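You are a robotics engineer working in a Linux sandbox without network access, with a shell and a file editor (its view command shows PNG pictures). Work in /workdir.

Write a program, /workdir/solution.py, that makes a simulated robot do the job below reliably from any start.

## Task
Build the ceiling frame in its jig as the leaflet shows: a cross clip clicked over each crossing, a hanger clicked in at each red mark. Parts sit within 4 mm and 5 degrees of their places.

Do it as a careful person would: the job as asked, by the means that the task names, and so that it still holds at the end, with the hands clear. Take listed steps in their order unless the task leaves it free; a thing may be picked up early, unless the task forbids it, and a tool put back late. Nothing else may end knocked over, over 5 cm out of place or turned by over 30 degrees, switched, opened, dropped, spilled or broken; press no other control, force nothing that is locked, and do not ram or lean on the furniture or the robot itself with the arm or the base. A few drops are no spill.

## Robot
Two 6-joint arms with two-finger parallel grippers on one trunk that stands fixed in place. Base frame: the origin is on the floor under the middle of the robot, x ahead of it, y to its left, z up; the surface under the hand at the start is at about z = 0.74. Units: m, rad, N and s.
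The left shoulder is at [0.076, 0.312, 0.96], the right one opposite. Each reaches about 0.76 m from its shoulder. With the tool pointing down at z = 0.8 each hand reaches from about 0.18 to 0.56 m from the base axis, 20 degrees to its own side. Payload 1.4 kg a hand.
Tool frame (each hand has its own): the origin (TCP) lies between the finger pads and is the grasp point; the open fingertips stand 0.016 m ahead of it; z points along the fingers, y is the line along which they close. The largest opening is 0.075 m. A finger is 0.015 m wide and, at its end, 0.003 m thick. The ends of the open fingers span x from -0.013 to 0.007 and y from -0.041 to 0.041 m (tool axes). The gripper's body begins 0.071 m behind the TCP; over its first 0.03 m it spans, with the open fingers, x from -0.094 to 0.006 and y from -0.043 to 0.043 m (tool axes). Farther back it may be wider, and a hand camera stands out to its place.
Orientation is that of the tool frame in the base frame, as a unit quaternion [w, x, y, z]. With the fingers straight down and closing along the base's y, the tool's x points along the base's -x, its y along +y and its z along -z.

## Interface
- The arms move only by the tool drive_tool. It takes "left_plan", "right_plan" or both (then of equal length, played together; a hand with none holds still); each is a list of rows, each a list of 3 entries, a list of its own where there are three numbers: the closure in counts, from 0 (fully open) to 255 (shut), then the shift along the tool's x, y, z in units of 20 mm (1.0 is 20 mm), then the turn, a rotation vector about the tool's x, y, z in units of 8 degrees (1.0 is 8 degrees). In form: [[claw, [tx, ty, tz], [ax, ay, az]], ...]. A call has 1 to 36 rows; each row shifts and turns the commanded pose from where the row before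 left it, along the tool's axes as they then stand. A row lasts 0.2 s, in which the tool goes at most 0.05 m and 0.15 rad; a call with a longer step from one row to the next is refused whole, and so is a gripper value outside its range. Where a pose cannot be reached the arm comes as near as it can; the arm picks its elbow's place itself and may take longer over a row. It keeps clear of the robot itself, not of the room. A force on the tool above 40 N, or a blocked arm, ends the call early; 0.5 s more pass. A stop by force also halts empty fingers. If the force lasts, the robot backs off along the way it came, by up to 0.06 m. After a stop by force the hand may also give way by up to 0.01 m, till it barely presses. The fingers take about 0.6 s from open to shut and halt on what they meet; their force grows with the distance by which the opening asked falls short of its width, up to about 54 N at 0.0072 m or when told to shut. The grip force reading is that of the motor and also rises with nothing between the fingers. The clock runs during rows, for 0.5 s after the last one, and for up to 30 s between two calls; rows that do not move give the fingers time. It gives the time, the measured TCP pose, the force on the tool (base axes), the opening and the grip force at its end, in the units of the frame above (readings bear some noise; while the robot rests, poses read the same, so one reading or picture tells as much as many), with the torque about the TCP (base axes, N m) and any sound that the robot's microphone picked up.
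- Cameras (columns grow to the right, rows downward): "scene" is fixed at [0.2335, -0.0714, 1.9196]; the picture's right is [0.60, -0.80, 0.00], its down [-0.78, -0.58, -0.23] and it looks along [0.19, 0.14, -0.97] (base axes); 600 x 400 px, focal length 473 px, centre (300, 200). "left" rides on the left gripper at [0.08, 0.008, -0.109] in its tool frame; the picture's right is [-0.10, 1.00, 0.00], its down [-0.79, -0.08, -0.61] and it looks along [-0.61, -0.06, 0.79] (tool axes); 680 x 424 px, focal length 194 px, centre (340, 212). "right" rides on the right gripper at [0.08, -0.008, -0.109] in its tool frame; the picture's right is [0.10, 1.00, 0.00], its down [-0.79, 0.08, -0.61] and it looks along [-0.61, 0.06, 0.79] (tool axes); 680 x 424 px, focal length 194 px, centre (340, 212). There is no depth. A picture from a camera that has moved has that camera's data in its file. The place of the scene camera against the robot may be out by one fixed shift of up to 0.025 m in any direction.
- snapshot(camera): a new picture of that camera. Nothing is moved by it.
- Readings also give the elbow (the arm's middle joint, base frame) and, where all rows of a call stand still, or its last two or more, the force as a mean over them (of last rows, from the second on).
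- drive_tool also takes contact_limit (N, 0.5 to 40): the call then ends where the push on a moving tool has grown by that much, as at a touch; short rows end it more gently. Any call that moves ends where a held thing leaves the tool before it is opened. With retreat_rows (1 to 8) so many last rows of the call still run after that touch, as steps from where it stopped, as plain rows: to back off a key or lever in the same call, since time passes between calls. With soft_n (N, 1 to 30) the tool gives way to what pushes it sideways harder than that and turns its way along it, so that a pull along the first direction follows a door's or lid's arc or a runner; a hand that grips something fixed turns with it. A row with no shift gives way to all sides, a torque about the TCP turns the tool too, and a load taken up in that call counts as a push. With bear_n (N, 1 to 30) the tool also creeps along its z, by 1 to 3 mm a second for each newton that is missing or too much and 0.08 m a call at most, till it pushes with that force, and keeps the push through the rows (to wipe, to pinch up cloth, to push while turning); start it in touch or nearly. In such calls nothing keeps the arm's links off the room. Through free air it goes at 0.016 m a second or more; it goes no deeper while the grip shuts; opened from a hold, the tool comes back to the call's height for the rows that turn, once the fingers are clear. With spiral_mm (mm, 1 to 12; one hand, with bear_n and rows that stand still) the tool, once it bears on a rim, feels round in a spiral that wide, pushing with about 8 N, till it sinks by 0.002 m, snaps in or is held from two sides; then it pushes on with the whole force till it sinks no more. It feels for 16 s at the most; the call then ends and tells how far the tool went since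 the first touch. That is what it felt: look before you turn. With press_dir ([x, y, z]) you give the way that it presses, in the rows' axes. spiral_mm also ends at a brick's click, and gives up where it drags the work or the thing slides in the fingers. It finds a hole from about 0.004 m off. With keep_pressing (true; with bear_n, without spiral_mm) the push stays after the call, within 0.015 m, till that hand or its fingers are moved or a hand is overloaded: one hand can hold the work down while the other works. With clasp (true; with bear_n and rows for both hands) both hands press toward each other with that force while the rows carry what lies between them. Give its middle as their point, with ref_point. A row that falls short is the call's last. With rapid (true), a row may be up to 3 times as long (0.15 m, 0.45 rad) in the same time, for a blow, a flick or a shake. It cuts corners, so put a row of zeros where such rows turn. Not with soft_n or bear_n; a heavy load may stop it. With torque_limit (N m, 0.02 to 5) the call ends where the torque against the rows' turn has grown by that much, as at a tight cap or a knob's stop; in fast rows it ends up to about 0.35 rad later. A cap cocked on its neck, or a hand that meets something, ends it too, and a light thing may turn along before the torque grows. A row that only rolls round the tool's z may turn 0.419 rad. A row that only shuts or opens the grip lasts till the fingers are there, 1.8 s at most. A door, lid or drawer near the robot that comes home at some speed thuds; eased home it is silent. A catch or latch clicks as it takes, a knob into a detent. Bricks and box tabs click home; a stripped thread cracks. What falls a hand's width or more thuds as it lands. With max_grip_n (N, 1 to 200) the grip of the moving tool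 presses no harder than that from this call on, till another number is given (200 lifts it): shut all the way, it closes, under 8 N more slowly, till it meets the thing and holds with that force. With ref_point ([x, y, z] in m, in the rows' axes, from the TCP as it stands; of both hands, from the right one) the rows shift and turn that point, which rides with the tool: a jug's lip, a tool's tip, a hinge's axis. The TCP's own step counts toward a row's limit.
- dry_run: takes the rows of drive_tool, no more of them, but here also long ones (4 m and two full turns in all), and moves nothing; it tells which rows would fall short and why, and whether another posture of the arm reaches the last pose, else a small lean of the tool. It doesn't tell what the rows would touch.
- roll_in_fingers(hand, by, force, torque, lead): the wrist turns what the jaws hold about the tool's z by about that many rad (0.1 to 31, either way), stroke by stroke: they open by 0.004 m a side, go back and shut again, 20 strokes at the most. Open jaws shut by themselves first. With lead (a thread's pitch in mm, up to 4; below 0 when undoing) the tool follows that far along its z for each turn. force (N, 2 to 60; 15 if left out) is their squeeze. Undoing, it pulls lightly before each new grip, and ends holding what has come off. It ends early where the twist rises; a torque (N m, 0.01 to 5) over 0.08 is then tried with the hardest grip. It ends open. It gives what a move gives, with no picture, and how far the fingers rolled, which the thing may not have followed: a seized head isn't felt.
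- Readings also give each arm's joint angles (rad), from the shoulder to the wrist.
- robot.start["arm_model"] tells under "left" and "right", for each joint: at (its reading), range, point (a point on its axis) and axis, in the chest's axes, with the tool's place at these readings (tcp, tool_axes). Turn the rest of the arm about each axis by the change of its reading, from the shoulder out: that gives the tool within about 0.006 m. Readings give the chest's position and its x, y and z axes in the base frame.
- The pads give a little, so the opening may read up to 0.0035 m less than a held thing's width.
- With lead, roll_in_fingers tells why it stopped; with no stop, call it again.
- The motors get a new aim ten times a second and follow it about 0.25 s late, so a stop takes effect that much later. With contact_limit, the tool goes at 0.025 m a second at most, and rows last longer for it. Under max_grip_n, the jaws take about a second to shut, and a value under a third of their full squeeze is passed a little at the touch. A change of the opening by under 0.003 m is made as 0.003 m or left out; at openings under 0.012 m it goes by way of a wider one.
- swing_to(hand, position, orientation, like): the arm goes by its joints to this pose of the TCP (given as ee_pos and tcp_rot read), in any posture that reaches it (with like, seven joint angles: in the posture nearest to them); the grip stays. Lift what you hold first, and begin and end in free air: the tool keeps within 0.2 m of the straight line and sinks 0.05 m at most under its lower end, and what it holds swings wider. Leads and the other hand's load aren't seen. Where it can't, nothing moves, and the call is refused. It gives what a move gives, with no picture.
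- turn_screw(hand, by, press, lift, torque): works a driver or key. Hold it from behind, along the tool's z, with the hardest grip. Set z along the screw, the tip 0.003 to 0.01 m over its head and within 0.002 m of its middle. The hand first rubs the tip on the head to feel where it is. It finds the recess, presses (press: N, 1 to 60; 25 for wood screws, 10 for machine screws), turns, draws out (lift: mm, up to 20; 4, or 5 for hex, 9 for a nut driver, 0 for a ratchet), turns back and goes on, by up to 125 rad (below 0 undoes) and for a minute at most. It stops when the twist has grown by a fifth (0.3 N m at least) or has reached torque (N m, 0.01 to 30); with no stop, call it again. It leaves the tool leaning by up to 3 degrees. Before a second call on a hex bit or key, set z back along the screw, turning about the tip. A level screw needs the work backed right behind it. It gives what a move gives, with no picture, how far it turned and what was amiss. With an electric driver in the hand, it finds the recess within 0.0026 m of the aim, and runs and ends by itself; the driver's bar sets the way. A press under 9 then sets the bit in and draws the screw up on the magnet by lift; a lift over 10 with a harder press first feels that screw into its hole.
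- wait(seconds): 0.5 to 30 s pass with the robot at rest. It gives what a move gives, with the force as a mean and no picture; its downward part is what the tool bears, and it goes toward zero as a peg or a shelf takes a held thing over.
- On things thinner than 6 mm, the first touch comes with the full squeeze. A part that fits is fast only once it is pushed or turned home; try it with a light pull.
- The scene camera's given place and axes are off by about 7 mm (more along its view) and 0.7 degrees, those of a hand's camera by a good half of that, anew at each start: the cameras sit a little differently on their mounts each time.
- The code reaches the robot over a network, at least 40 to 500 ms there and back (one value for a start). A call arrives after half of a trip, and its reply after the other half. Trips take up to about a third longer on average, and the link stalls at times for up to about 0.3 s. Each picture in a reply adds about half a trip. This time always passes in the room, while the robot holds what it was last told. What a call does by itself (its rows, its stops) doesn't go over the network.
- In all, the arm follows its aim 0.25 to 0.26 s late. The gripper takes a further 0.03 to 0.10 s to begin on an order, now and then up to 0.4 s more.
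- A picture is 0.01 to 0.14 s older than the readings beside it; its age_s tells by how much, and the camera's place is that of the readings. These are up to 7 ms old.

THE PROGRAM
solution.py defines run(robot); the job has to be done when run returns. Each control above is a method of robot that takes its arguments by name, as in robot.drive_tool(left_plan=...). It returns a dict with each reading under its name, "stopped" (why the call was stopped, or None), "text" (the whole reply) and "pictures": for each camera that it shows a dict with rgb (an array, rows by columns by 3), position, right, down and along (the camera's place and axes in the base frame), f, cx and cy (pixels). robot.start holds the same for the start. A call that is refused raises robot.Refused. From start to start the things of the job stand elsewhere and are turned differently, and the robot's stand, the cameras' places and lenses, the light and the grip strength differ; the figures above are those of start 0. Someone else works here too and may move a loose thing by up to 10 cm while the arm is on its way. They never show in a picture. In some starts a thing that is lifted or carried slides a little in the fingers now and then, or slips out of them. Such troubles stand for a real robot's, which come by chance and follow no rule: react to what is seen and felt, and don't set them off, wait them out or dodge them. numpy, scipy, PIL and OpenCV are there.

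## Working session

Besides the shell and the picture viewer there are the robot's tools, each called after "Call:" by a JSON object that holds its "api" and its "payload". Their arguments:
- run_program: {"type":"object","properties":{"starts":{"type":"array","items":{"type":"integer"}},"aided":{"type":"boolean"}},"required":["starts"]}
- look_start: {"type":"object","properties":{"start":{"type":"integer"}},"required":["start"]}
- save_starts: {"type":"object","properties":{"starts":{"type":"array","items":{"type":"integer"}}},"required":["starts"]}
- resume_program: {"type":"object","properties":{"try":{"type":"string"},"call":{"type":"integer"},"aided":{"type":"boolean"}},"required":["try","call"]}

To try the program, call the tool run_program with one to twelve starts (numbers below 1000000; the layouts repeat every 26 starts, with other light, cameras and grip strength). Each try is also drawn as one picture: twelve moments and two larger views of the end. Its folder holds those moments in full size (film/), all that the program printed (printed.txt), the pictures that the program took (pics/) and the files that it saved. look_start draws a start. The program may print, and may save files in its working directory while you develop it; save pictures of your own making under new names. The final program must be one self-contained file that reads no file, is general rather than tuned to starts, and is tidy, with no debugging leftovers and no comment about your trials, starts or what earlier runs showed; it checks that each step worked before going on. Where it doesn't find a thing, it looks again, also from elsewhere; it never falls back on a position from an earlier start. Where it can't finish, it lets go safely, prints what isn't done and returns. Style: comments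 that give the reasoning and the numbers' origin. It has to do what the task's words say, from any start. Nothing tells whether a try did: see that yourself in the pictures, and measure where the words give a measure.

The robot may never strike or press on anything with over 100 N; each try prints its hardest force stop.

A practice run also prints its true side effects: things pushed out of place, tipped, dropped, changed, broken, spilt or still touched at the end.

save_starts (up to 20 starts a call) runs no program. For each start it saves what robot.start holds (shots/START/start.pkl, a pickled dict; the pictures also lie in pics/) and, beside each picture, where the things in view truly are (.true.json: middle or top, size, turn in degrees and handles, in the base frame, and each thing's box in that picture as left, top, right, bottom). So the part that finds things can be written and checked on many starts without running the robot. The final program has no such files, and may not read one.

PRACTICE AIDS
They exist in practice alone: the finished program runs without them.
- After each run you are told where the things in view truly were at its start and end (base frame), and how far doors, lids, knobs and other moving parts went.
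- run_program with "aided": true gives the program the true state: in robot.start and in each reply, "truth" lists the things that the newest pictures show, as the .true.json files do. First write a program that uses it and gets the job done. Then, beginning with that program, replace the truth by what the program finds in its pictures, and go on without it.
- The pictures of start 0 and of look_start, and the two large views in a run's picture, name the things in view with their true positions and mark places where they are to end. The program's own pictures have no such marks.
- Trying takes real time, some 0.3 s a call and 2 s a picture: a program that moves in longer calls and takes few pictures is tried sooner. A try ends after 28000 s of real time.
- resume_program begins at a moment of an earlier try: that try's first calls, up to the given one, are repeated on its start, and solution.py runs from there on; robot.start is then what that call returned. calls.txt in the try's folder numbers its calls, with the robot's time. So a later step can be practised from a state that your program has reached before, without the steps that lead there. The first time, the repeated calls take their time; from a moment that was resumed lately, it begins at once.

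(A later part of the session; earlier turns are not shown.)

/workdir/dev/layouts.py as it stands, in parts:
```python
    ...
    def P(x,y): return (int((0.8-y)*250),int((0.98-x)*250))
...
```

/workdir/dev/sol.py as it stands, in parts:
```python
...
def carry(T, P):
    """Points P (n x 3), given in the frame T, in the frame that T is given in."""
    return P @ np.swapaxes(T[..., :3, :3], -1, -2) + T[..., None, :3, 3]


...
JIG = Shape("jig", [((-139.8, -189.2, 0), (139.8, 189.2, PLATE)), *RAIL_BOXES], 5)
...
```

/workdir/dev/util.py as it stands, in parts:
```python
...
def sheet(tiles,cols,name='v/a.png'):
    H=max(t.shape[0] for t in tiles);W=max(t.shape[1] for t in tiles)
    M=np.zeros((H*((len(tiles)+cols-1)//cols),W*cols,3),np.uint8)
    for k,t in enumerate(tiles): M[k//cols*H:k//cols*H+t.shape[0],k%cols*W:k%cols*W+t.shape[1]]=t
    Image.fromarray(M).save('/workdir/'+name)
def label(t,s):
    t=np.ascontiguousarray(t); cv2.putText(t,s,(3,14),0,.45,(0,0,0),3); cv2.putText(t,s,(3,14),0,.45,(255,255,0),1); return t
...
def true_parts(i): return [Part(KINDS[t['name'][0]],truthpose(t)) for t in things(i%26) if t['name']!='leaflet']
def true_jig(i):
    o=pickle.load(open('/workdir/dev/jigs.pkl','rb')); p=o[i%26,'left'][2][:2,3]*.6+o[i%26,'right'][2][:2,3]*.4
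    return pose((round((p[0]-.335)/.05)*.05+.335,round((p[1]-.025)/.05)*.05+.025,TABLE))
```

```bash
cd /workdir && cat src/f_plan.py
```

```text
# ---------------------------------------------------------------------------------------------
# Which hand takes which part how, and where it is set down in between if it needs a new grip.
# ---------------------------------------------------------------------------------------------

PAD = np.array([-1, 0, 7.5]) * MM  # the spot of the pads that is laid on a part, 8 mm from the tip
HOVER = 35 * MM                    # the hand comes straight down from this height
REGRIP = 1.5                       # cost of setting a part down, against that of awkward grips


class Kind:
    """A sort of part: its shape, the ways to hold it and the ways it can lie on a flat top."""

    def __init__(self, shape, grips, rests, steepest, rims, clicks):
        """grips: (closing axis, width, spot, cost); steepest: the tool's largest lean at the seat;
        rims: (height over the seat, sideways reach in x and y, dip in x and y) of each narrow
        place on the way in, see Job.pass_rim."""
        self.shape, self.steepest, self.clicks = shape, steepest * DEG, clicks
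        self.rims = [[np.multiply(value, MM) for value in rim] for rim in rims]
        found = [(about(axis, turn) @ tool_axes(yaw), spot, width, cost) for axis, width, spot, cost in grips
                 for yaw in ((90, -90), (0, 180))[axis] for turn in np.arange(0, 360, 7.5) * DEG]
        R, spots, widths, self.costs = map(np.array, zip(*found))
        self.grasps, self.widths = pose(spots * MM - R @ PAD, R), widths * MM   # tool in part frame
        self.rests = []
        for turn in rests:
            T = pose(-rot(np.multiply(turn, DEG)) @ shape.middle, rot(np.multiply(turn, DEG)))
            self.rests.append(raised(T, -carry(T, shape.points)[:, 2].min()))


def channel_kind(shape):
    grips = [(1, 47, (x, 0, 11.5), (x / 60) ** 2) for x in range(-80, 81, 20)]
    return Kind(shape, grips, [(0, 0, 0)], 45, [(10, (3, 3), (4, 3))], clicks=False)


SHORTS, LONGS = channel_kind(SHORT), channel_kind(LONG)
CLIPS = Kind(CLIP, [(0, 52, (0, 0, 22), 0), (1, 36, (0, 0, 27.5), 0.2)],
             [(0, 0, 0), (90, 0, 0), (0, 90, 0), (180, 0, 0)], 35,
             [(28.8, (2.5, 0), (-3, 0)), (5.5, (0, 1.5), (0, 2))], clicks=True)
# A hanger is held by its stem. Lying, it rests on the edge of its foot and on the stem's end.
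HANGERS = Kind(HANGER, [(1, 12, (x, 0, z), abs(x) / 30 + (z - 55) ** 2 / 4000) for x in (-3, 0, 3) for z in range(45, 96, 10)]
               + [(0, 14, (0, y, z), abs(y) / 30 + (z - 55) ** 2 / 4000) for y in (-3, 0, 3) for z in range(45, 96, 10)],
               [(0, 0, 0), (0, 96, 0), (98, 0, 0)], 25,
               [(17, (0, 2.5), (0, 2)), (6, (2, 0), (1.5, 0))], clicks=True)
HALF_TURN = pose(R=about(2, math.pi))   # every part looks the same after this


class Part:
    def __init__(self, kind, T):
        self.kind, self.pose = kind, T
        self.seat = None          # the seat that it has been put in

    @property
    def body(self):
        return self.kind.shape, self.pose


def lean(tools):
    return np.arccos(np.clip(-tools[..., 2, 2], -1, 1))


def strain(arm, tools, reserve=1.0):
    """How awkward tool poses are for an arm; infinite if it can't take them."""
    q = arm.backward(tools)
    cost = (lean(tools) / (60 * DEG)) ** 2 + 4 * np.maximum(1.0 - q[..., 2], 0) ** 2
    cost += np.maximum(np.abs(q[..., 5]) - 1.5, 0) + np.maximum(np.abs(q[..., 3:5]).max(-1) - 1.1, 0)
    return np.where(within_limits(q, reserve) & (lean(tools) < 100 * DEG), cost, np.inf)


def grasp_costs(arm, kind, T, grasps, widths, bodies, reserve=1.0):
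    """Costs of holding a part at T, given that the open hand must fit in and get away upward."""
    tools = T @ grasps
    cost = strain(arm, tools, reserve)
    for height in (0, HOVER, HOVER / 2):
        ok = np.isfinite(cost)
        if ok.any():
            q = arm.backward(raised(tools[ok], height))
            free = hand_room(arm, q, widths[ok] + 8 * MM, [(kind.shape, T), *bodies])
            fits = within_limits(q, reserve / 2) & (free > (2 * reserve - 1) * 1.5 * MM)
            cost[ok] += np.where(fits, np.maximum(1 - free / (3.5 * MM), 0) * 0.3, np.inf)
    return cost


class Planner:
    def __init__(self, arms, jig):
        self.arms, self.jig = arms, jig

    def seating(self, arm, kind, seats, grasps, widths, bodies, reserve=1.0):
        """For each grasp, the cost of the best seat and that seat's pose."""
        poses = np.array([S @ turn for S in seats for turn in (np.eye(4), HALF_TURN)])
        slant = lean(poses[:, None] @ grasps)
        cost = np.full(slant.shape, np.inf)
        for k, S in enumerate(poses):
            ok = slant[k] < kind.steepest + (1 - reserve) * 10 * DEG
            cost[k, ok] = grasp_costs(arm, kind, S, grasps[ok], widths[ok], bodies, reserve)
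        cost += (slant / kind.steepest) ** 2
        return cost.min(0), poses[cost.argmin(0)]

    def spots(self, kind, bodies, rests):
        """Free places to set a part down: on the table around the jig, or on its plate."""
        # The table's near edge lies 0.17 m before the jig's middle.
        places = self.jig @ grid(np.arange(-0.1, 0.27, 0.04), np.arange(-0.48, 0.49, 0.04), np.arange(0, 360, 30) * DEG, 0)
        local = (inv(self.jig) @ places)[:, :2, 3]
        places = raised(places, (np.abs(local) < JIG.hi[:2]).all(1)[:, None] * PLATE * MM)
        places = np.concatenate([places @ rest for rest in rests])
        P = carry(places, kind.shape.points[::max(1, len(kind.shape.points) // 60)])
        walls = [(RAILS if shape is JIG else shape, T) for shape, T in bodies]
        on_table = carry(inv(self.jig), P)[..., 0].min(1) > -0.15
        return places[on_table & (room(P, 0, walls, table=False) > 15 * MM)]

    def best_stopover(self, kind, holds, finishes, bodies):
        """The best place to set a part down, so that a new grip can take it to a seat.

        holds and finishes list (arm, grasps, widths, costs) for the way there and the way on.
        Gives the total cost, the place, and the indices of the hold and its grasp."""
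        places = self.spots(kind, bodies, kind.rests[:1])
        there, on = ([strain(arm, places[:, None] @ grasps) + costs for arm, grasps, _, costs in leg]
                     for leg in (holds, finishes))
        hope = sum(np.min([c.min(1, initial=np.inf) for c in leg], 0) for leg in (there, on))
        best = (np.inf, None, None, None)
        for k in np.argsort(hope)[:150]:
            if hope[k] >= best[0] - 0.1:
                break
            there, on = ([grasp_costs(arm, kind, places[k], grasps, widths, bodies) + costs
                          for arm, grasps, widths, costs in leg] for leg in (holds, finishes))
            hold = int(np.argmin([c.min(initial=np.inf) for c in there]))
            total = there[hold].min(initial=np.inf) + min(c.min(initial=np.inf) for c in on)
            if total < best[0]:
                best = (total, places[k], hold, there[hold].argmin())
        return best

    def finishes(self, kind, seats, bodies):
        """Per arm, the cost of seating a part with each of its grasps."""
        return [self.seating(arm, kind, seats, kind.grasps, kind.widths, bodies)[0] + kind.costs for arm in self.arms]

    def choose(self, parts, seats, bodies_without):
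        """The part to take next, with the arm and the index of the grasp; None if there is none."""
        kind = parts[0].kind
        finishes = self.finishes(kind, seats, bodies_without(*parts))
        starts = [(part, arm, finish, grasp_costs(arm, kind, part.pose, kind.grasps, kind.widths, bodies_without(part)))
                  for part in parts for arm, finish in zip(self.arms, finishes)]
        part, arm, finish, start = min(starts, key=lambda s: (s[2] + s[3]).min())
        best = ((finish + start).min(), part, arm, (finish + start).argmin())
        if best[0] > REGRIP + 1:
            for part, arm, _, start in sorted(starts, key=lambda s: s[3].min()):
                ok = np.nonzero(np.isfinite(start))[0]
                if not len(ok) or start.min() + REGRIP > best[0] - 1:
                    continue
                hold = (arm, kind.grasps[ok], kind.widths[ok], (start + kind.costs)[ok])
                total, _, _, grasp = self.best_stopover(kind, [hold], self.shortlist(kind, finishes), bodies_without(part))
                if total + REGRIP < best[0]:
                    best = (total + REGRIP, part, arm, ok[grasp])
        return best if np.isfinite(best[0]) else None

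    def shortlist(self, kind, finishes):
        picks = [np.argsort(cost)[:min(60, np.isfinite(cost).sum())] for cost in finishes]
        return [(arm, kind.grasps[k], kind.widths[k], cost[k]) for arm, cost, k in zip(self.arms, finishes, picks)]

    def destination(self, arm, kind, grasp, width, seats, bodies):
        """Where a part that is held with this grasp goes: its pose there, and whether that's a seat."""
        grasps, widths = grasp[None], np.array([width])
        (cost,), (seat,) = self.seating(arm, kind, seats, grasps, widths, bodies, reserve=0.5)
        if cost < REGRIP + 1:
            return seat, True
        onward = self.shortlist(kind, self.finishes(kind, seats, bodies))
        total, place, _, _ = self.best_stopover(kind, [(arm, grasps, widths, np.zeros(1))], onward, bodies)
        return (seat, True) if np.isfinite(cost) and cost < total + REGRIP else (place, False)


def seat_at(x, y, z, yaw):
    return pose(np.array([x, y, z]) * MM, about(2, yaw * DEG))


# The leaflet's steps 2 to 6, with the seats in the jig's frame. The far hangers go in first:
# standing, they would be in the hand's way.
STEPS = [(SHORTS, [seat_at(0, y, PLATE, 0) for y in (-PITCH, 0, PITCH)]),
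         (LONGS, [seat_at(x, 0, PLATE + 18, 90) for x in (-GAUGE, GAUGE)]),
         *[(CLIPS, [seat_at(x, y, PLATE + 36 - 28.8, 0) for y in (-PITCH, 0, PITCH)]) for x in (-GAUGE, GAUGE)],
         *[(HANGERS, [seat_at(x, y, PLATE + 19.3, 90) for y in (-MARK, MARK)]) for x in (GAUGE, -GAUGE)]]
```

```bash
cd /workdir && cat src/g_job.py dev/hooks.py dev/x6.py
```

```text
# ---------------------------------------------------------------------------------------------
# The job
# ---------------------------------------------------------------------------------------------

# The rows of Job.pass_rim: share of the reach, depth under the rim (mm), share of the dip, share
# of the twist, push downward and push sideways (N).
SWEEP = np.array([
    (-1, -3, 1, 0, 0, 0), (-1, 0, 1, 0, 1, 0), (-1, 2, 1, 0, 2, 0), (-1, 3, 1, 0, 2, 0), (-1, 3, 1, 0, 2, 0),
    (-0.5, 3, 1, 0, 2, 0.2), (0, 3, 1, 0, 2, 0.4), (0.3, 3, 1, 0, 2, 0.7), (0.7, 4, 1, 0, 2, 0.7),
    (0.7, 4, 1, 0, 2, 0.7), (0.3, 5, 0.6, 1, 2, 0.7), (0.3, 5, 0.3, 1, 2, 0.5), (0, 6, 0, -1, 2, 0.2),
    (0, 6, 0, -1, 2, 0), (0, 6, 0, 1, 2, 0), (0, 6, 0, 1, 2, 0), (0, 6, 0, -0.5, 2, 0), (0, 6, 0, 0, 2, 0)])


class Trouble(Exception):
    """A step did not go as planned."""


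class Job:
    def __init__(self, robot):
        self.link = Link(robot)
        self.arms = [Arm(self.link, hand) for hand in ("left", "right")]
        self.jig = self.leaflet = None
        self.parts = []
        self.held, self.grasp = None, None     # the part in a hand, and the tool's pose in its frame

    def bodies(self, *without):
        fixed = [(TRUNK, TRUNK_POSE), (JIG, self.jig), (LEAFLET, self.leaflet)]
        return [b for b in fixed if b[1] is not None] + [p.body for p in self.parts if p not in without]

    # -- moving about --

    def travel(self, arm, goal, run_up=False):
        """Takes a hand, with what it holds, to a tool pose; the other hand makes way first."""
        for other in self.arms:
            if other is not arm and other.tool[1, 3] * other.side < 0.4:
                self.move(other, pose((0.24, 0.48 * other.side, 0.97), tool_axes(45 * other.side)))
        self.move(arm, goal, run_up)

    def move(self, arm, goal, run_up=False):
        load = None if self.held is None else carry(inv(self.grasp), self.held.kind.shape.points[::4])
        path = find_route(arm, arm.backward(goal), self.bodies(self.held), load)
        if path is None:
            raise Trouble("no free way for the hand")
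        stopped = arm.follow(path, run_up=run_up)
        if stopped:
            raise Trouble(stopped)

    # -- seeing --

    def calibrate_camera(self, arm):
        """The fingers' outline tells how the camera sits on its hand."""
        pic = Picture(self.link.snapshot(arm.hand), np.eye(4), arm.mount, arm.opening)
        doubt = levered(spread((2.5, 2.5, 4.5), 0.25, arm.mount[:3, :3]), -arm.mount[:3, 3])
        match = locate(pic, Fingers(arm.opening), np.eye(4), doubt, tries=4000)
        if match.score > 0.75:
            arm.mount = inv(match.pose) @ arm.mount
        return match.score > 0.75

    def sight_jig(self, arm, pic):
        """Fits the jig and corrects the picture's pose by it. False if too little of it shows."""
        others = [p.body for p in self.parts]
        match = locate(pic, JIG, self.jig, arm.doubt(self.jig[:3, 3]), others, 1000 if len(arm.sightings) > 3 else 6000)
        if match.score < 0.62 or match.seen < 0.06:
            return False
        true_tool = self.jig @ inv(match.pose) @ pic.tool
        arm.learn(true_tool, levered(match.covariance, pic.tool[:3, 3] - match.pose[:3, 3]))
        pic.tool = true_tool
        return True

    def sight_held(self, arm, pic, slip_mm, slip_deg):
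        """Fits the held part. The pads fix it across them; along them it may have slipped."""
        part = self.held
        expected = pic.tool @ inv(self.grasp)
        doubt = spread((slip_mm, 0.5, slip_mm), (0.7, slip_deg, 0.7), pic.tool[:3, :3])
        doubt = levered(doubt, expected[:3, 3] - carry(pic.tool, PAD[None])[0]) + spread(0.1, 0.05)
        match = locate(pic, part.kind.shape, expected, doubt, self.bodies(part))
        if match.score > 0.5:
            part.pose, self.grasp = match.pose, inv(match.pose) @ pic.tool
        return match

    def sight_part(self, arm, pic, part, moved_mm, turned_deg):
        T = part.pose
        doubt = arm.doubt(T[:3, 3]) + spread((moved_mm, moved_mm, 0.7), (0.3, 0.3, turned_deg))
        match = locate(pic, part.kind.shape, T, doubt, self.bodies(part))
        if match.score > 0.5:
            part.pose = match.pose
        return match

    def survey_views(self, arm):
        for azimuth, reach, height, pitch, turn in (
                (-40, 0.30, 0.93, 0, 0), (-45, 0.44, 0.90, 15, 25), (-40, 0.34, 0.88, 0, -60), (-20, 0.48, 0.92, 20, 0),
                (-5, 0.30, 0.93, 0, 0), (10, 0.48, 0.92, 20, 0), (40, 0.46, 0.92, 15, 0), (35, 0.30, 0.93, 0, 0)):
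            p = arm.foot + about(2, azimuth * arm.side * DEG)[:, 0] * reach
            yield pose((p[0], p[1], height), tool_axes((azimuth + turn) * arm.side, pitch))

    def survey(self):
        pictures = []
        for arm in self.arms:
            arm.set_opening(0.075)
            self.calibrate_camera(arm)
            for view in self.survey_views(arm):
                self.travel(arm, view)
                pic = arm.look()
                if self.jig is None:
                    match = find_jig(pic)
                    x, y, _ = match.pose[:3, 3]
                    self.jig = pose((x, y, TABLE), about(2, rotvec(match.pose[:3, :3])[2]))
                self.sight_jig(arm, pic)
                pictures.append((arm, arm.read_joints, pic))
        return pictures

    # -- handling --

    def best_opening(self, arm, part, tool, width):
        """The opening that leaves most room between the part and its neighbours."""
        openings = np.minimum(width + np.array([24, 20, 16, 12, 8]) * MM, 0.075)
        q = np.tile(arm.backward(raised(tool, 3 * MM)), (len(openings), 1))
        return openings[np.argmax(np.round(hand_room(arm, q, openings, self.bodies()) / MM))]

    def pick(self, arm, part, grasp, width):
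        arm.set_opening(self.best_opening(arm, part, part.pose @ grasp, width))
        self.travel(arm, raised(part.pose @ grasp, HOVER), run_up=True)
        self.sight_part(arm, arm.look(), part, 6, 3)
        arm.settle(raised(part.pose @ grasp, 20 * MM), 1.5 * MM)
        self.sight_part(arm, arm.look(), part, 1, 1)
        arm.settle(raised(part.pose @ grasp, 16 * MM))
        arm.line(part.pose @ grasp, 0.008)
        arm.set_opening(0)
        self.held, self.grasp = part, inv(part.pose) @ arm.tool
        arm.line(raised(arm.tool, HOVER))
        part.pose = arm.tool @ inv(self.grasp)
        return self.sight_held(arm, arm.look(), 2, 3)

    def release(self, arm):
        part, width = self.held, arm.opening
        part.pose = arm.tool @ inv(self.grasp)
        arm.set_opening(self.best_opening(arm, part, arm.tool, width))
        self.held = None
        arm.line(raised(arm.tool, HOVER))

    def put_down(self, arm, place):
        self.travel(arm, raised(place @ self.grasp, 20 * MM), run_up=True)
        self.held.pose = arm.tool @ inv(self.grasp)
        self.sight_held(arm, arm.look(), 2, 3)
        arm.settle(raised(place @ self.grasp, 10 * MM), 2 * MM)
        self.press(arm, place, 1.5)
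        self.press(arm, arm.tool @ inv(self.grasp), 0)
        part = self.held
        self.release(arm)
        part.pose = place
        self.sight_part(arm, arm.look(), part, 3, 3)

    def sight_both(self, arm, slip_mm, slip_deg):
        """Looks at the held part and the jig. Gives the tool's true pose."""
        pic = arm.look()
        self.held.pose = pic.tool @ inv(self.grasp)
        self.sight_jig(arm, pic)
        self.sight_held(arm, pic, slip_mm, slip_deg)
        return pic.tool

    def line_up(self, arm, place):
        """Brings the held part to a pose by sight. Gives the arm model's error there: a true pose
        nearby is reached by aiming at this error times that pose."""
        corners = self.held.kind.shape.points[self.held.kind.shape.points[:, 2] < 2 * MM]
        for k in range(4):
            seen = self.sight_both(arm, 1 if k else 2, 1.5 if k else 3)
            fix = arm.tool @ inv(seen)
            off = np.abs((carry(place, corners) - carry(self.held.pose, corners)) * (1, 1, 0.5)).max()
            print(f"  aim {np.round(gap(self.held.pose, place) / np.repeat([MM, DEG], 3), 1)} worst {off / MM:.1f}")  #DEV
            if off < 2 * MM or k == 3:
                return fix
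            arm.settle(fix @ place @ self.grasp, 1.5 * MM)

    def height_over(self, arm, seat):
        return (arm.tool @ inv(self.grasp))[2, 3] - seat[2, 3]

    def press(self, arm, place, force):
        """Holds the part at a pose and pushes it straight down with this force."""
        aims = arm.bearing(place @ self.grasp, inv(self.grasp)[:3, 3], -force * UP)
        return arm.play(arm.paced(np.linspace(arm.aim, aims, 9), 0.006 + 0.0005 * force))

    def pass_rim(self, arm, seat, rim, attempt):
        """Works the part past a place where it has less play than the hand's aim is good for.

        It comes down off-centre with one edge dipped, so that this edge is sure to be inside,
        and slides over under a light push until the edge meets the wall and the rest drops in.
        Then it is levelled and twisted a little to and fro. Each attempt takes another corner."""
        height, reach, dip = rim
        size = (self.held.kind.shape.hi - self.held.kind.shape.lo)[:2]
        lead = np.array([(1, 1), (-1, -1), (1, -1), (-1, 1)][attempt % 4]) * (reach > 0)
        tilt = (lead * dip / size)[::-1] * (-1, 1)
        over, depth, tilted, twist, down, side = SWEEP.T
        moves = np.c_[np.outer(over, lead * reach), np.maximum(height - depth * MM, 0), np.outer(tilted, tilt),
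                      twist * min(1.5 * DEG, 6 * MM / size[0])]
        force = np.outer(down, -UP) + np.outer(side, seat[:3, :2] @ lead)
        aims = arm.bearing(seat @ nudge(np.eye(4), moves) @ self.grasp, inv(self.grasp)[:3, 3], force)
        arm.play(np.r_[arm.paced(np.linspace(arm.aim, aims[0], 9), 0.008), aims])

# ================= development hooks =================
import os as _os, sys as _sys, pickle as _pk, time as _time, json as _json
np.set_printoptions(precision=2,suppress=True,linewidth=170)
_START=int(_os.getcwd().split('start')[-1].split('_')[0].split('-')[0]) if 'start' in _os.getcwd() else -1
_KINDS={'s':SHORTS,'l':LONGS,'c':CLIPS,'h':HANGERS}
class Spy:
    def __init__(s,robot,n0=0):
        s.r=robot; s.start=robot.start; s.n=n0; s.f=open('log.pkl','wb'); s.t0=_time.time(); s.last=robot.start
    def rec(s,*a): _pk.dump(a,s.f); s.f.flush()
    def __getattr__(s,name):
        fn=getattr(s.r,name)
        def call(**kw):
            o=fn(**kw); s.n+=1
            if name!='snapshot': s.last=o
            s.rec('call',s.n,name,kw,{k:v for k,v in o.items() if k!='pictures'})
            if name!='snapshot':
                extra=[l for l in o.get('text','').split('\n') if not l.startswith(('t:','left_','right_','chest','left joints','right joints','truth'))]
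                if extra: print('   [%d]'%s.n,' | '.join(extra)[:250])
            return o
        return call
SPY=None;_PICS=[0]
_look=Arm.look
def _look2(self):
    pic=_look(self); _PICS[0]+=1; pic.id=SPY.n
    SPY.rec('pic',pic.id,self.hand,cv2.imencode('.png',pic.rgb)[1],pic.tool,pic.mount,pic.opening,self.read_joints); return pic
Arm.look=_look2
_locate=locate
QUIET=[False]
def locate(pic,shape,expected,doubt,others=(),*a,**k):
    m=_locate(pic,shape,expected,doubt,others,*a,**k)
    if SPY and hasattr(pic,'id'):
        SPY.rec('fit',pic.id,shape.name,pic.tool,expected,doubt,[(s.name,T) for s,T in others],m.pose,m.score,m.seen,m.odd)
        e=gap(m.pose,expected)
        if not QUIET[0]: print('   #%d %s sc %.2f seen %.2f odd %.1f'%(pic.id,shape.name,m.score,m.seen,m.odd),np.round(e[:3]*1000,1),np.round(e[3:]/DEG,1))
    return m
def checkpoint(job,tag):
    st=dict(n=SPY.n,jig=job.jig,leaflet=job.leaflet,parts=[dict(p.__dict__,kind=p.kind.shape.name[0]) for p in job.parts],grasp=job.grasp,
            held=job.parts.index(job.held) if job.held else None,arms=[{k:v for k,v in a.__dict__.items() if k!='link'} for a in job.arms],
            extra={k:v for k,v in job.__dict__.items() if k not in('link','arms','jig','leaflet','parts','held','grasp','planner')})
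    _pk.dump(st,open('ck%d.pkl'%SPY.n,'wb')); print('== call %d t %.0f real %.0f: %s'%(SPY.n,SPY.last['t'],_time.time()-SPY.t0,tag),flush=True)
def restore(job,path):
    st=_pk.load(open(path,'rb')); job.jig,job.leaflet,job.grasp=st['jig'],st['leaflet'],st['grasp']; job.parts=[]
    for d in st['parts']:
        p=Part(_KINDS[d['kind']],d['pose']); p.__dict__.update(d,kind=p.kind); job.parts.append(p)
    job.held=None if st['held'] is None else job.parts[st['held']]
    for a,d in zip(job.arms,st['arms']): a.__dict__.update(d)
    job.__dict__.update(st['extra']); SPY.n=st['n']
def dev_job(robot,ck=None):
    global SPY
    SPY=Spy(robot); job=Job(SPY)
    if ck: restore(job,'/workdir/runs/'+ck)
    return job
def true_things(i):
    th={}
    for c in('scene','left','right'):
        for t in _json.load(open(f'/workdir/shots/{i%26}/pics/000_{c}.true.json'))['things']: th[(t['name'],tuple(t['centre']))]=t
    out=[]
    for t in th.values():
        if t['name']=='leaflet': continue
        R=about(2,t['yaw']*DEG)
        if t['tilt']>45: R=R@about(1,t['tilt']*DEG)
        out.append(Part({'s':SHORTS,'l':LONGS,'g':CLIPS,'c':HANGERS}[t['name'][0]],pose(np.array(t['centre'])-R[:,2]*t['size'][2]/2,R)))
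    return out
def status(job,arm,seat,tag):
    e=gap(arm.tool@inv(job.grasp),seat)
    print('  ',tag,'[%d] part-seat'%SPY.n,np.round(e[:3]*1000,1),np.round(e[3:]/DEG,1),'F',arm.reading('force'),'op',arm.opening,'gf',arm.reading('gripper_force'))
def seen(job,a,seat,tag):
    job.sight_both(a,1.5,3); e=gap(job.held.pose,seat); print('   seen',tag,e[:3]*1000,e[3:]/DEG); return e
def holder(job): return max(job.arms,key=lambda a:a.reading('gripper_force'))
def nearest_seat(job,p): return min((job.jig@s@h for k,ss in STEPS if k is p.kind for s in ss for h in(np.eye(4),HALF_TURN)),key=lambda S:norm(gap(S,p.pose)*[1,1,1,.05,.05,.05]))
def st(job,a,seat,tag):
    e=gap(a.tool@inv(job.grasp),seat); T=a.tool@inv(job.grasp); F=np.array(a.reading('force')); M=np.array(a.reading('torque'))+np.cross(a.tool[:3,3]-T[:3,3],[0,0,F[2]])
    print('  ',tag,'[%d]'%SPY.n,np.round(e[:3]*1000,1),np.round(e[3:]/DEG,1),'F',F,'M',np.round(M,2),a.opening); return e
def true_jig(i):
    o=_pk.load(open('/workdir/dev/jigs.pkl','rb')); p=o[i%26,'left'][2][:2,3]*.6+o[i%26,'right'][2][:2,3]*.4
    return pose((round((p[0]-.335)/.05)*.05+.335,round((p[1]-.025)/.05)*.05+.025,TABLE))
def insert(job,a,seat):
    kind=job.held.kind; H=kind.rims[0][0]+.008
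    job.travel(a,raised(seat@job.grasp,H+.005),run_up=True)
    for k in range(4):
        S=job.line_up(a,raised(seat,H))@seat; c=job.link.clicks
        if k==0 and kind.clicks: checkpoint(job,'aimed')
        for rim in kind.rims:
            job.pass_rim(a,S,rim,k); e=st(job,a,S,'rim %.0f'%(rim[0]*1000))
            if e[2]>rim[0]-.002 and rim is not kind.rims[-1]: break
        else:
            for F in ((5,9,13,17,21,25) if kind.clicks else (3,)):
                job.press(a,raised(S,max(0,job.height_over(a,S)) if kind.clicks else 0),F); e=st(job,a,S,'F %d'%F)
                if job.link.clicks>c: break
            job.press(a,raised(S,job.height_over(a,S)),1); st(job,a,S,'relaxed')
            e=seen(job,a,seat,'')
            if job.link.clicks>c or e[2]<.002: return True
        a.line(raised(S,H)@job.grasp,run_up=True)
    return False
def run(robot):
    QUIET[0]=True
    job=dev_job(robot); job.survey(); job.parts=true_things(_START)
    for p in job.parts: p.pose=job.jig@inv(true_jig(_START))@p.pose
    job.leaflet=job.jig@pose((0.28,0,0))@LEAFLET_ON_FOOT
    checkpoint(job,'surveyed'); pl=Planner(job.arms,job.jig)
    for kind,seats in (STEPS[0],STEPS[1],STEPS[2],STEPS[4],STEPS[5]):
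        seats=[job.jig@s for s in seats]; n=0
        while seats and n<5:
            n+=1; c=pl.choose([p for p in job.parts if p.kind is kind and p.seat is None],seats,job.bodies)
            if c is None: print('no plan',kind.shape.name); break
            cost,p,a,g=c
            try:
                m=job.pick(a,p,kind.grasps[g],kind.widths[g]); print('picked',kind.shape.name,a.hand,'lean %.0f'%(lean(a.tool)/DEG),round(m.score,2),a.opening,'grasp off',gap(job.grasp,kind.grasps[g])/np.repeat([MM,DEG],3))
                if a.opening<kind.widths[g]-.005: raise Trouble('empty')
                seat,final=pl.destination(a,kind,job.grasp,kind.widths[g],seats,job.bodies(p))
                if not final: job.put_down(a,seat); print('put down',gap(p.pose,seat)/np.repeat([MM,DEG],3)); continue
                ok=insert(job,a,seat); job.release(a)
                p.seat=seat; p.pose=seat; seats=[s for s in seats if norm(s[:3,3]-seat[:3,3])>.01]; checkpoint(job,'placed %s'%ok)
            except Trouble as t:
                print('TROUBLE',t); job.held=None; a.set_opening(.075); a.line(raised(a.tool,.05))
                if not kind.clicks: return
                job.parts.remove(p)
```

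```bash
cd /workdir && cat dev/util.py dev/view.py dev/t_truth.py dev/modelba.py dev/t_plan.py; ls runs; du -sh runs; df -h . | tail -1
```

```text
import sys,pickle,time,json; sys.path.insert(0,'/workdir/dev')
from sol import *
from PIL import Image
np.set_printoptions(precision=2,suppress=True,linewidth=170)
def q2R(q): return Rotation.from_quat([q[1],q[2],q[3],q[0]]).as_matrix()
def overlay(pic,bodies,scale=2,others=None):
    o=cv2.resize(pic.rgb,None,fx=scale,fy=scale,interpolation=cv2.INTER_CUBIC)
    for k,(sh,T) in enumerate(bodies):
        P,D=visible_edges(pic,sh,T,[b for j,b in enumerate(bodies) if j!=k and not isinstance(b[0],Fingers)])
        if len(P)==0: continue
        uv=pic.project(carry(T,P))[0]; q=pic.offsets(carry(T,P),D@T[:3,:3].T,1.0)[2]
        for u,g in zip((uv+.5)*scale-.5,q): cv2.circle(o,(int(u[0]*16),int(u[1]*16)),int(6*scale),(0,255,0) if g>.4 else (255,0,0),-1,cv2.LINE_AA,4)
    return np.ascontiguousarray(o[::-1,::-1])
def sheet(tiles,cols,name='v/a.png'):
    H=max(t.shape[0] for t in tiles);W=max(t.shape[1] for t in tiles)
    M=np.zeros((H*((len(tiles)+cols-1)//cols),W*cols,3),np.uint8)
    for k,t in enumerate(tiles): M[k//cols*H:k//cols*H+t.shape[0],k%cols*W:k%cols*W+t.shape[1]]=t
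    Image.fromarray(M).save('/workdir/'+name)
def label(t,s):
    t=np.ascontiguousarray(t); cv2.putText(t,s,(3,14),0,.45,(0,0,0),3); cv2.putText(t,s,(3,14),0,.45,(255,255,0),1); return t
def things(i):
    th={}
    for c in('scene','left','right'):
        for t in json.load(open(f'/workdir/shots/{i}/pics/000_{c}.true.json'))['things']: th[(t['name'],tuple(t['centre']))]=t
    return list(th.values())
KINDS={'s':SHORTS,'l':LONGS,'g':CLIPS,'c':HANGERS}
def truthpose(t):
    R=about(2,t['yaw']*DEG)
    if t['tilt']>45: R=R@about(1,t['tilt']*DEG)
    return pose(np.array(t['centre'])-R[:,2]*t['size'][2]/2,R)
def true_parts(i): return [Part(KINDS[t['name'][0]],truthpose(t)) for t in things(i%26) if t['name']!='leaflet']
def true_jig(i):
    o=pickle.load(open('/workdir/dev/jigs.pkl','rb')); p=o[i%26,'left'][2][:2,3]*.6+o[i%26,'right'][2][:2,3]*.4
    return pose((round((p[0]-.335)/.05)*.05+.335,round((p[1]-.025)/.05)*.05+.025,TABLE))
# view.py run id[:zoom] ...   overlays of logged fits
from util import *
import glob
SH={s.name:s for s in(JIG,SHORT,LONG,CLIP,HANGER,LEAFLET,TRUNK)}
FOC={}
def load(run):
    for h in("left","right"):
        g=sorted(glob.glob("/workdir/runs/%s*/pics/*_%s.json"%(run,h)))
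        if g: j=json.load(open(g[0])); FOC[h]=j.get("f",j.get("focal_px",194.))
    f=open(glob.glob('/workdir/runs/%s*/log.pkl'%run)[0],'rb');L=[]
    while True:
        try: L.append(pickle.load(f))
        except Exception: return L
def mkpic(r):
    p=Picture(dict(rgb=cv2.imdecode(r[3],1),f=FOC.get(r[2],194.),cx=340.,cy=212.),r[4],r[5],r[6]); p.hand=r[2]; p.q=r[7]; p.n=r[1]; return p
def render(L,n,scale,crop=None,raw=False):
    pic=mkpic([r for r in L if r[0]=='pic' and r[1]==n][0]); o=cv2.resize(pic.rgb,None,fx=scale,fy=scale,interpolation=cv2.INTER_CUBIC); txt=str(n)
    for r in L:
        if r[0]=='fit' and r[1]==n and r[2] in SH and not raw:
            pic.tool=r[3]; sh=SH[r[2]]; T=r[7]; txt+=' %s %.2f'%(r[2][:4],r[8])
            P,D=visible_edges(pic,sh,T,[(SH[a],b) for a,b in r[6]])
            if len(P)==0: continue
            uv=pic.project(carry(T,P))[0]; q=pic.offsets(carry(T,P),D@T[:3,:3].T,1.0)[2]
            for u,g in zip((uv+.5)*scale-.5,q): cv2.circle(o,(int(u[0]*16),int(u[1]*16)),int(8+2*scale),(0,255,0) if g>.4 else (255,0,0),-1,cv2.LINE_AA,4)
    o=o[::-1,::-1]
    if crop: o=o[int(crop[1]*scale):int(crop[3]*scale),int(crop[0]*scale):int(crop[2]*scale)]
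    return label(o,txt)
if __name__=='__main__':
    L=load(sys.argv[1]); tiles=[]; A=sys.argv[2:]; cols=1 if len(A)==1 else 2 if len(A)<=6 else 3; W=1500//cols if cols==1 else 1800//cols
    for a in A:
        n,*c=a.split(':'); raw=n.endswith('r'); n=int(n.rstrip('r'))
        crop=None if not c else (220,150,460,330) if c[0]=='z' else [int(v) for v in c[0].split(',')]
        tiles.append(render(L,n,W/(crop[2]-crop[0] if crop else 680),crop,raw))
    sheet(tiles,cols)
from view import *
run,kind,lo,hi=sys.argv[1],sys.argv[2],int(sys.argv[3]),int(sys.argv[4])
L=load(run); start=int(run.split('start')[1]); J0=true_jig(start)
ck=pickle.load(open(sorted(glob.glob('/workdir/runs/%s/ck*.pkl'%run))[0],'rb')); J=ck['jig']
calls={r[1]:r for r in L if r[0]=='call'}
shown=False
for r in L:
    if r[0]=='fit' and r[2].startswith(kind) and lo<=r[1]<=hi:
        tr=calls[r[1]][4]['truth']; tr=tr['things'] if isinstance(tr,dict) and 'things' in tr else tr
        if not shown: print(str(tr)[:600]); shown=True
        T=J0@inv(J)@r[7]; sh=SH[r[2]]; c=carry(T,sh.middle[None])[0]
        t=min(tr,key=lambda t:norm(np.array(t['centre'])-c))
        print(r[1],'%.2f'%r[8],'true',t['centre'],t['yaw'],t.get('tilt'),'est-true',(c-t['centre'])*1000,'tilt %.1f'%(np.arccos(T[2,2])/DEG),'cam',((J0@inv(J)@r[3])[:3,:3]@[.08,0,-.11])*1000)
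from view import *
def clipseg(p):
    a,b,h,lx,li,ly,z0,ra,rb,rh=p
    return [((-a,b,h),(a,b,h)),((a,-b,h),(a,b,h)),((lx,ly,z0),(lx,ly,h-2)),((lx,-ly,z0),(lx,ly,z0)),((li,ly,z0),(li,ly,h-2)),((li,-ly,z0),(li,ly,z0)),
      ((-ra,rb,rh),(ra,rb,rh)),((ra,-rb,rh),(ra,rb,rh))]
def hangseg(p):
    a,b,h,z0,sa,sb,top=p
    return [e for lo,hi in(((-a,-b,z0),(a,b,h)),((-sa,-sb,h),(sa,sb,top))) for e in box_edges(lo,hi)]
name=sys.argv[1]; seg,p0,SHP={'clip':(clipseg,[25.5,17.5,30,26,24.8,18,0,15.8,3.2,30.3],CLIP),'hang':(hangseg,[16,18,21.2,0,7,6,105],HANGER)}[name]
p0=np.array(p0,float)
def segs(p):
    S=np.array(seg(p),float)*MM
    return np.concatenate([S*m for m in ((1,1,1),(-1,1,1),(1,-1,1),(-1,-1,1))]) if name=='clip' else S
N=[max(1,round(norm(b-a)/.002)) for a,b in segs(p0)]
def pts(p):
    S=segs(p); return np.concatenate([a+np.outer((np.arange(n)+.5)/n,b-a) for (a,b),n in zip(S,N)]),np.concatenate([np.tile((b-a)/norm(b-a),(n,1)) for (a,b),n in zip(S,N)])
obs=[]
for run in sys.argv[2:]:
    L=load(run); start=int(run.split('start')[1]); J0=true_jig(start); calls={r[1]:r for r in L if r[0]=='call'}; pics={r[1]:r for r in L if r[0]=='pic'}
    for r in L:
        if r[0]=='fit' and r[2]=='jig' and r[8]>.72 and r[9]>.15 and r[1]>10:
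            tr=calls[r[1]][4]['truth']; tool=J0@inv(r[7])@r[3]; pic=None
            for t in tr:
                if name[:4] in t['name'] and norm(np.array(t['centre'])-(tool@pics[r[1]][5])[:3,3])<.26:
                    held=t['centre'][2]>.80
                    if name=='hang' and held: continue
                    if t['tilt']>5 and name=='clip': continue
                    if pic is None: pic=mkpic(pics[r[1]]); pic.tool=tool; pic.edge_distance=None
                    T=truthpose(t)
                    others=[(JIG,J0)]+[(KINDS[u['name'][0]].shape,truthpose(u)) for u in tr if u is not t and u['name']!='leaflet']
                    # visibility from the stock shape, slightly shrunk towards inside handled by eye test
                    P,D=pts(p0); Pv=P+(P-SHP.middle)*.0
                    if name=='clip': Pv=P*[1.03,1.03,1]+np.where(np.abs(P[:,:1])<.025,0,0); Pv=np.where((np.abs(np.abs(P[:,0])-.0248)<1e-5)[:,None],P,Pv)
                    vis=pic.shows(carry(T,Pv),[(SHP,T),*others])
                    if vis.sum()>60: obs.append([pic,T,T.copy(),vis,spread(.6,(1.5,1.5,.5) if t['centre'][2]>.77 and name=='clip' else (.3,.3,.5)),held])
print(len(obs),sum(o[5] for o in obs))
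p=p0.copy(); n=len(p)
for it,w in enumerate((2.5,2,1.5,1.5,1,1,1,1)):
    P,D=pts(p); dP=np.stack([(pts(p+.1*e)[0]-P)/.1 for e in np.eye(n)],-1); H=np.eye(n)/2**2; g=(p0-p)/2**2; back=[]; Q=np.zeros(len(P));C=np.zeros(len(P))
    for o in obs:
        pic,T0,T,vis,cov,held=o; arm=P[vis]@T[:3,:3].T
        off,tr,q,sl=pic.offsets(arm+T[:3,3],D[vis]@T[:3,:3].T,w); Q[vis]+=q; C[vis]+=1; tr=tr*.3
        A=np.c_[sl,np.cross(arm,sl)]; B=np.einsum('ni,nij->nj',sl@T[:3,:3],dP[vis]); pr=np.linalg.inv(cov)
        Haa=A.T@(A*tr[:,None])+pr; Hab=A.T@(B*tr[:,None]); ga=A.T@(tr*off)+pr@gap(T0,T); X=np.linalg.inv(Haa)
        H+=B.T@(B*tr[:,None])-Hab.T@X@Hab; g+=B.T@(tr*off)-Hab.T@X@ga; back.append((X,Hab,ga))
    dp=np.linalg.solve(H,g); p+=dp
    for o,(X,Hab,ga) in zip(obs,back): o[2]=nudge(o[2],X@(ga-Hab@dp))
    print(p,'q %.2f'%(Q.sum()/C.sum()))
k=np.r_[0,np.cumsum(N)]; print([round(Q[a:b].sum()/max(1,C[a:b].sum()),2) for a,b in zip(k,k[1:])][:len(seg(p))])
E=np.array([gap(o[2],o[1]) for o in obs]); print('resid',E[:,:3].mean(0)*1000,E[:,:3].std(0)*1000)
from util import *
import sol
class R: start=pickle.load(open('/workdir/shots/0/start.pkl','rb'))
link=Link(R); arms=[Arm(link,h) for h in('left','right')]
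for i in (map(int,sys.argv[1:]) if len(sys.argv)>1 else range(26)):
    J=true_jig(i); parts=true_parts(i); t0=time.time()
    fixed=[(JIG,J),(TRUNK,TRUNK_POSE),(LEAFLET,J@pose((0.28,0,0))@LEAFLET_ON_FOOT)]
    bw=lambda *ps: fixed+[p.body for p in parts if p not in ps]
    pl=Planner(arms,J); out=[]
    for kind,seats in STEPS:
        seats=[J@s for s in seats]; n=0
        while seats and n<10:
            n+=1; loose=[p for p in parts if p.kind is kind and p.seat is None]
            c=pl.choose(loose,seats,bw) if loose else None
            if c is None:
                out.append('!!%s%s'%(kind.shape.name[:2],[np.round(p.pose[:2,3],2).tolist() for p in loose])); break
            cost,p,a,g=c; l0=lean(p.pose@kind.grasps[g])/DEG
            T,final=pl.destination(a,kind,kind.grasps[g],kind.widths[g],seats,bw(p))
            if T is None: out.append('!!dest'); break
            out.append('%s%s%d%s%d'%(kind.shape.name[0],a.hand[0].upper(),l0,'>' if final else '~',lean(T@kind.grasps[g])/DEG))
            p.pose=T
            if final: p.seat=T; seats=[s for s in seats if norm(s[:3,3]-T[:3,3])>.01]
    print(i,J[:2,3],len(parts),'%.0fs'%(time.time()-t0),len(out),' '.join(out),flush=True)
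003_start1
004_start7
005_start22
006_start7
007_start23
008_start23
009_start23
010_start23
011_start23
012_start23
013_start22
013_start7
014_start15
014_start18
014_start22
014_start3
502M	runs
/dev/vda        252G  2.0G   80G   3% /
```

View /workdir/start0/pics/000_scene.png

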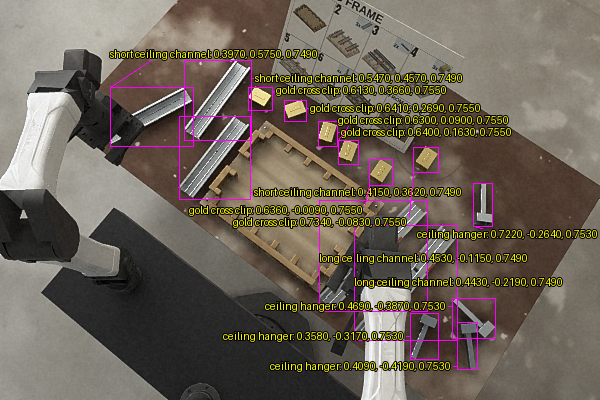

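```bash
cd /workdir && cat dev/layouts.py; cat > dev/lay2.py <<'E'
from util import *
S=420
def px(P): return np.c_[(0.75-P[:,1])*S*0.66+0,(1.0-P[:,0])*S*0.66].astype(np.int32)
tiles=[]
for i in range(26):
    im=np.full((290,420,3),255,np.uint8); J=true_jig(i)
    def draw(sh,T,col):
        for b in sh.boxes:
            C=np.array([(x,y,z) for x in b[:,0] for y in b[:,1] for z in b[:,2]]); cv2.fillConvexPoly(im,cv2.convexHull(px(carry(T,C))),col)
    draw(JIG,J,(200,180,140))
    for p in true_parts(i): draw(*p.body,{'s':(0,0,200),'l':(0,150,200),'c':(220,160,0),'h':(200,0,0)}[p.kind.shape.name[0]])
    for s in(1,-1):
        c=px(np.array([[.06,.3*s,0]]))[0]
        for r in(.55,.7): cv2.circle(im,tuple(map(int,c)),int(r*S*.66),(0,160,0),1)
        cv2.circle(im,tuple(map(int,c)),5,(0,0,0),-1)
    tiles.append(label(im,str(i)))
sheet(tiles,5)
E
cd dev && python lay2.py
```

```text
import json,numpy as np,cv2
from PIL import Image
tiles=[]
for i in range(26):
    th={}
    for c in('scene','left','right'):
        for t in json.load(open(f'shots/{i}/pics/000_{c}.true.json'))['things']: th[(t['name'],tuple(t['centre']))]=t
    im=np.full((225,375,3),255,np.uint8)
    def P(x,y): return (int((0.8-y)*250),int((0.98-x)*250))
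    for r in(0.49,0.57,0.65):
        for s,col in((1,(255,200,200)),(-1,(200,200,255))): cv2.circle(im,P(0.06,0.3*s),int(r*250),col,1)
    for t in th.values():
        a,b=t['size'][:2]
        if t['tilt']>45: a=t['size'][2]
        y=np.radians(t['yaw']);R=np.array([[np.cos(y),-np.sin(y)],[np.sin(y),np.cos(y)]])
        pts=np.array([P(*(np.array(t['centre'][:2])+R@[sa*a/2,sb*b/2])) for sa,sb in((1,1),(1,-1),(-1,-1),(-1,1))])
        col={'s':(0,120,0),'l':(200,0,0),'g':(200,150,0),'c':(0,0,200)}.get(t['name'][0],(0,0,0))
        cv2.polylines(im,[pts],True,col,1)
    cv2.putText(im,str(i),(3,15),0,.5,(0,0,0)); im[0]=0;im[:,0]=0
    tiles.append(im)
while len(tiles)%5: tiles.append(tiles[0]*0)
Image.fromarray(np.vstack([np.hstack(tiles[k:k+5]) for k in range(0,len(tiles),5)])).save('v/b.png')
```

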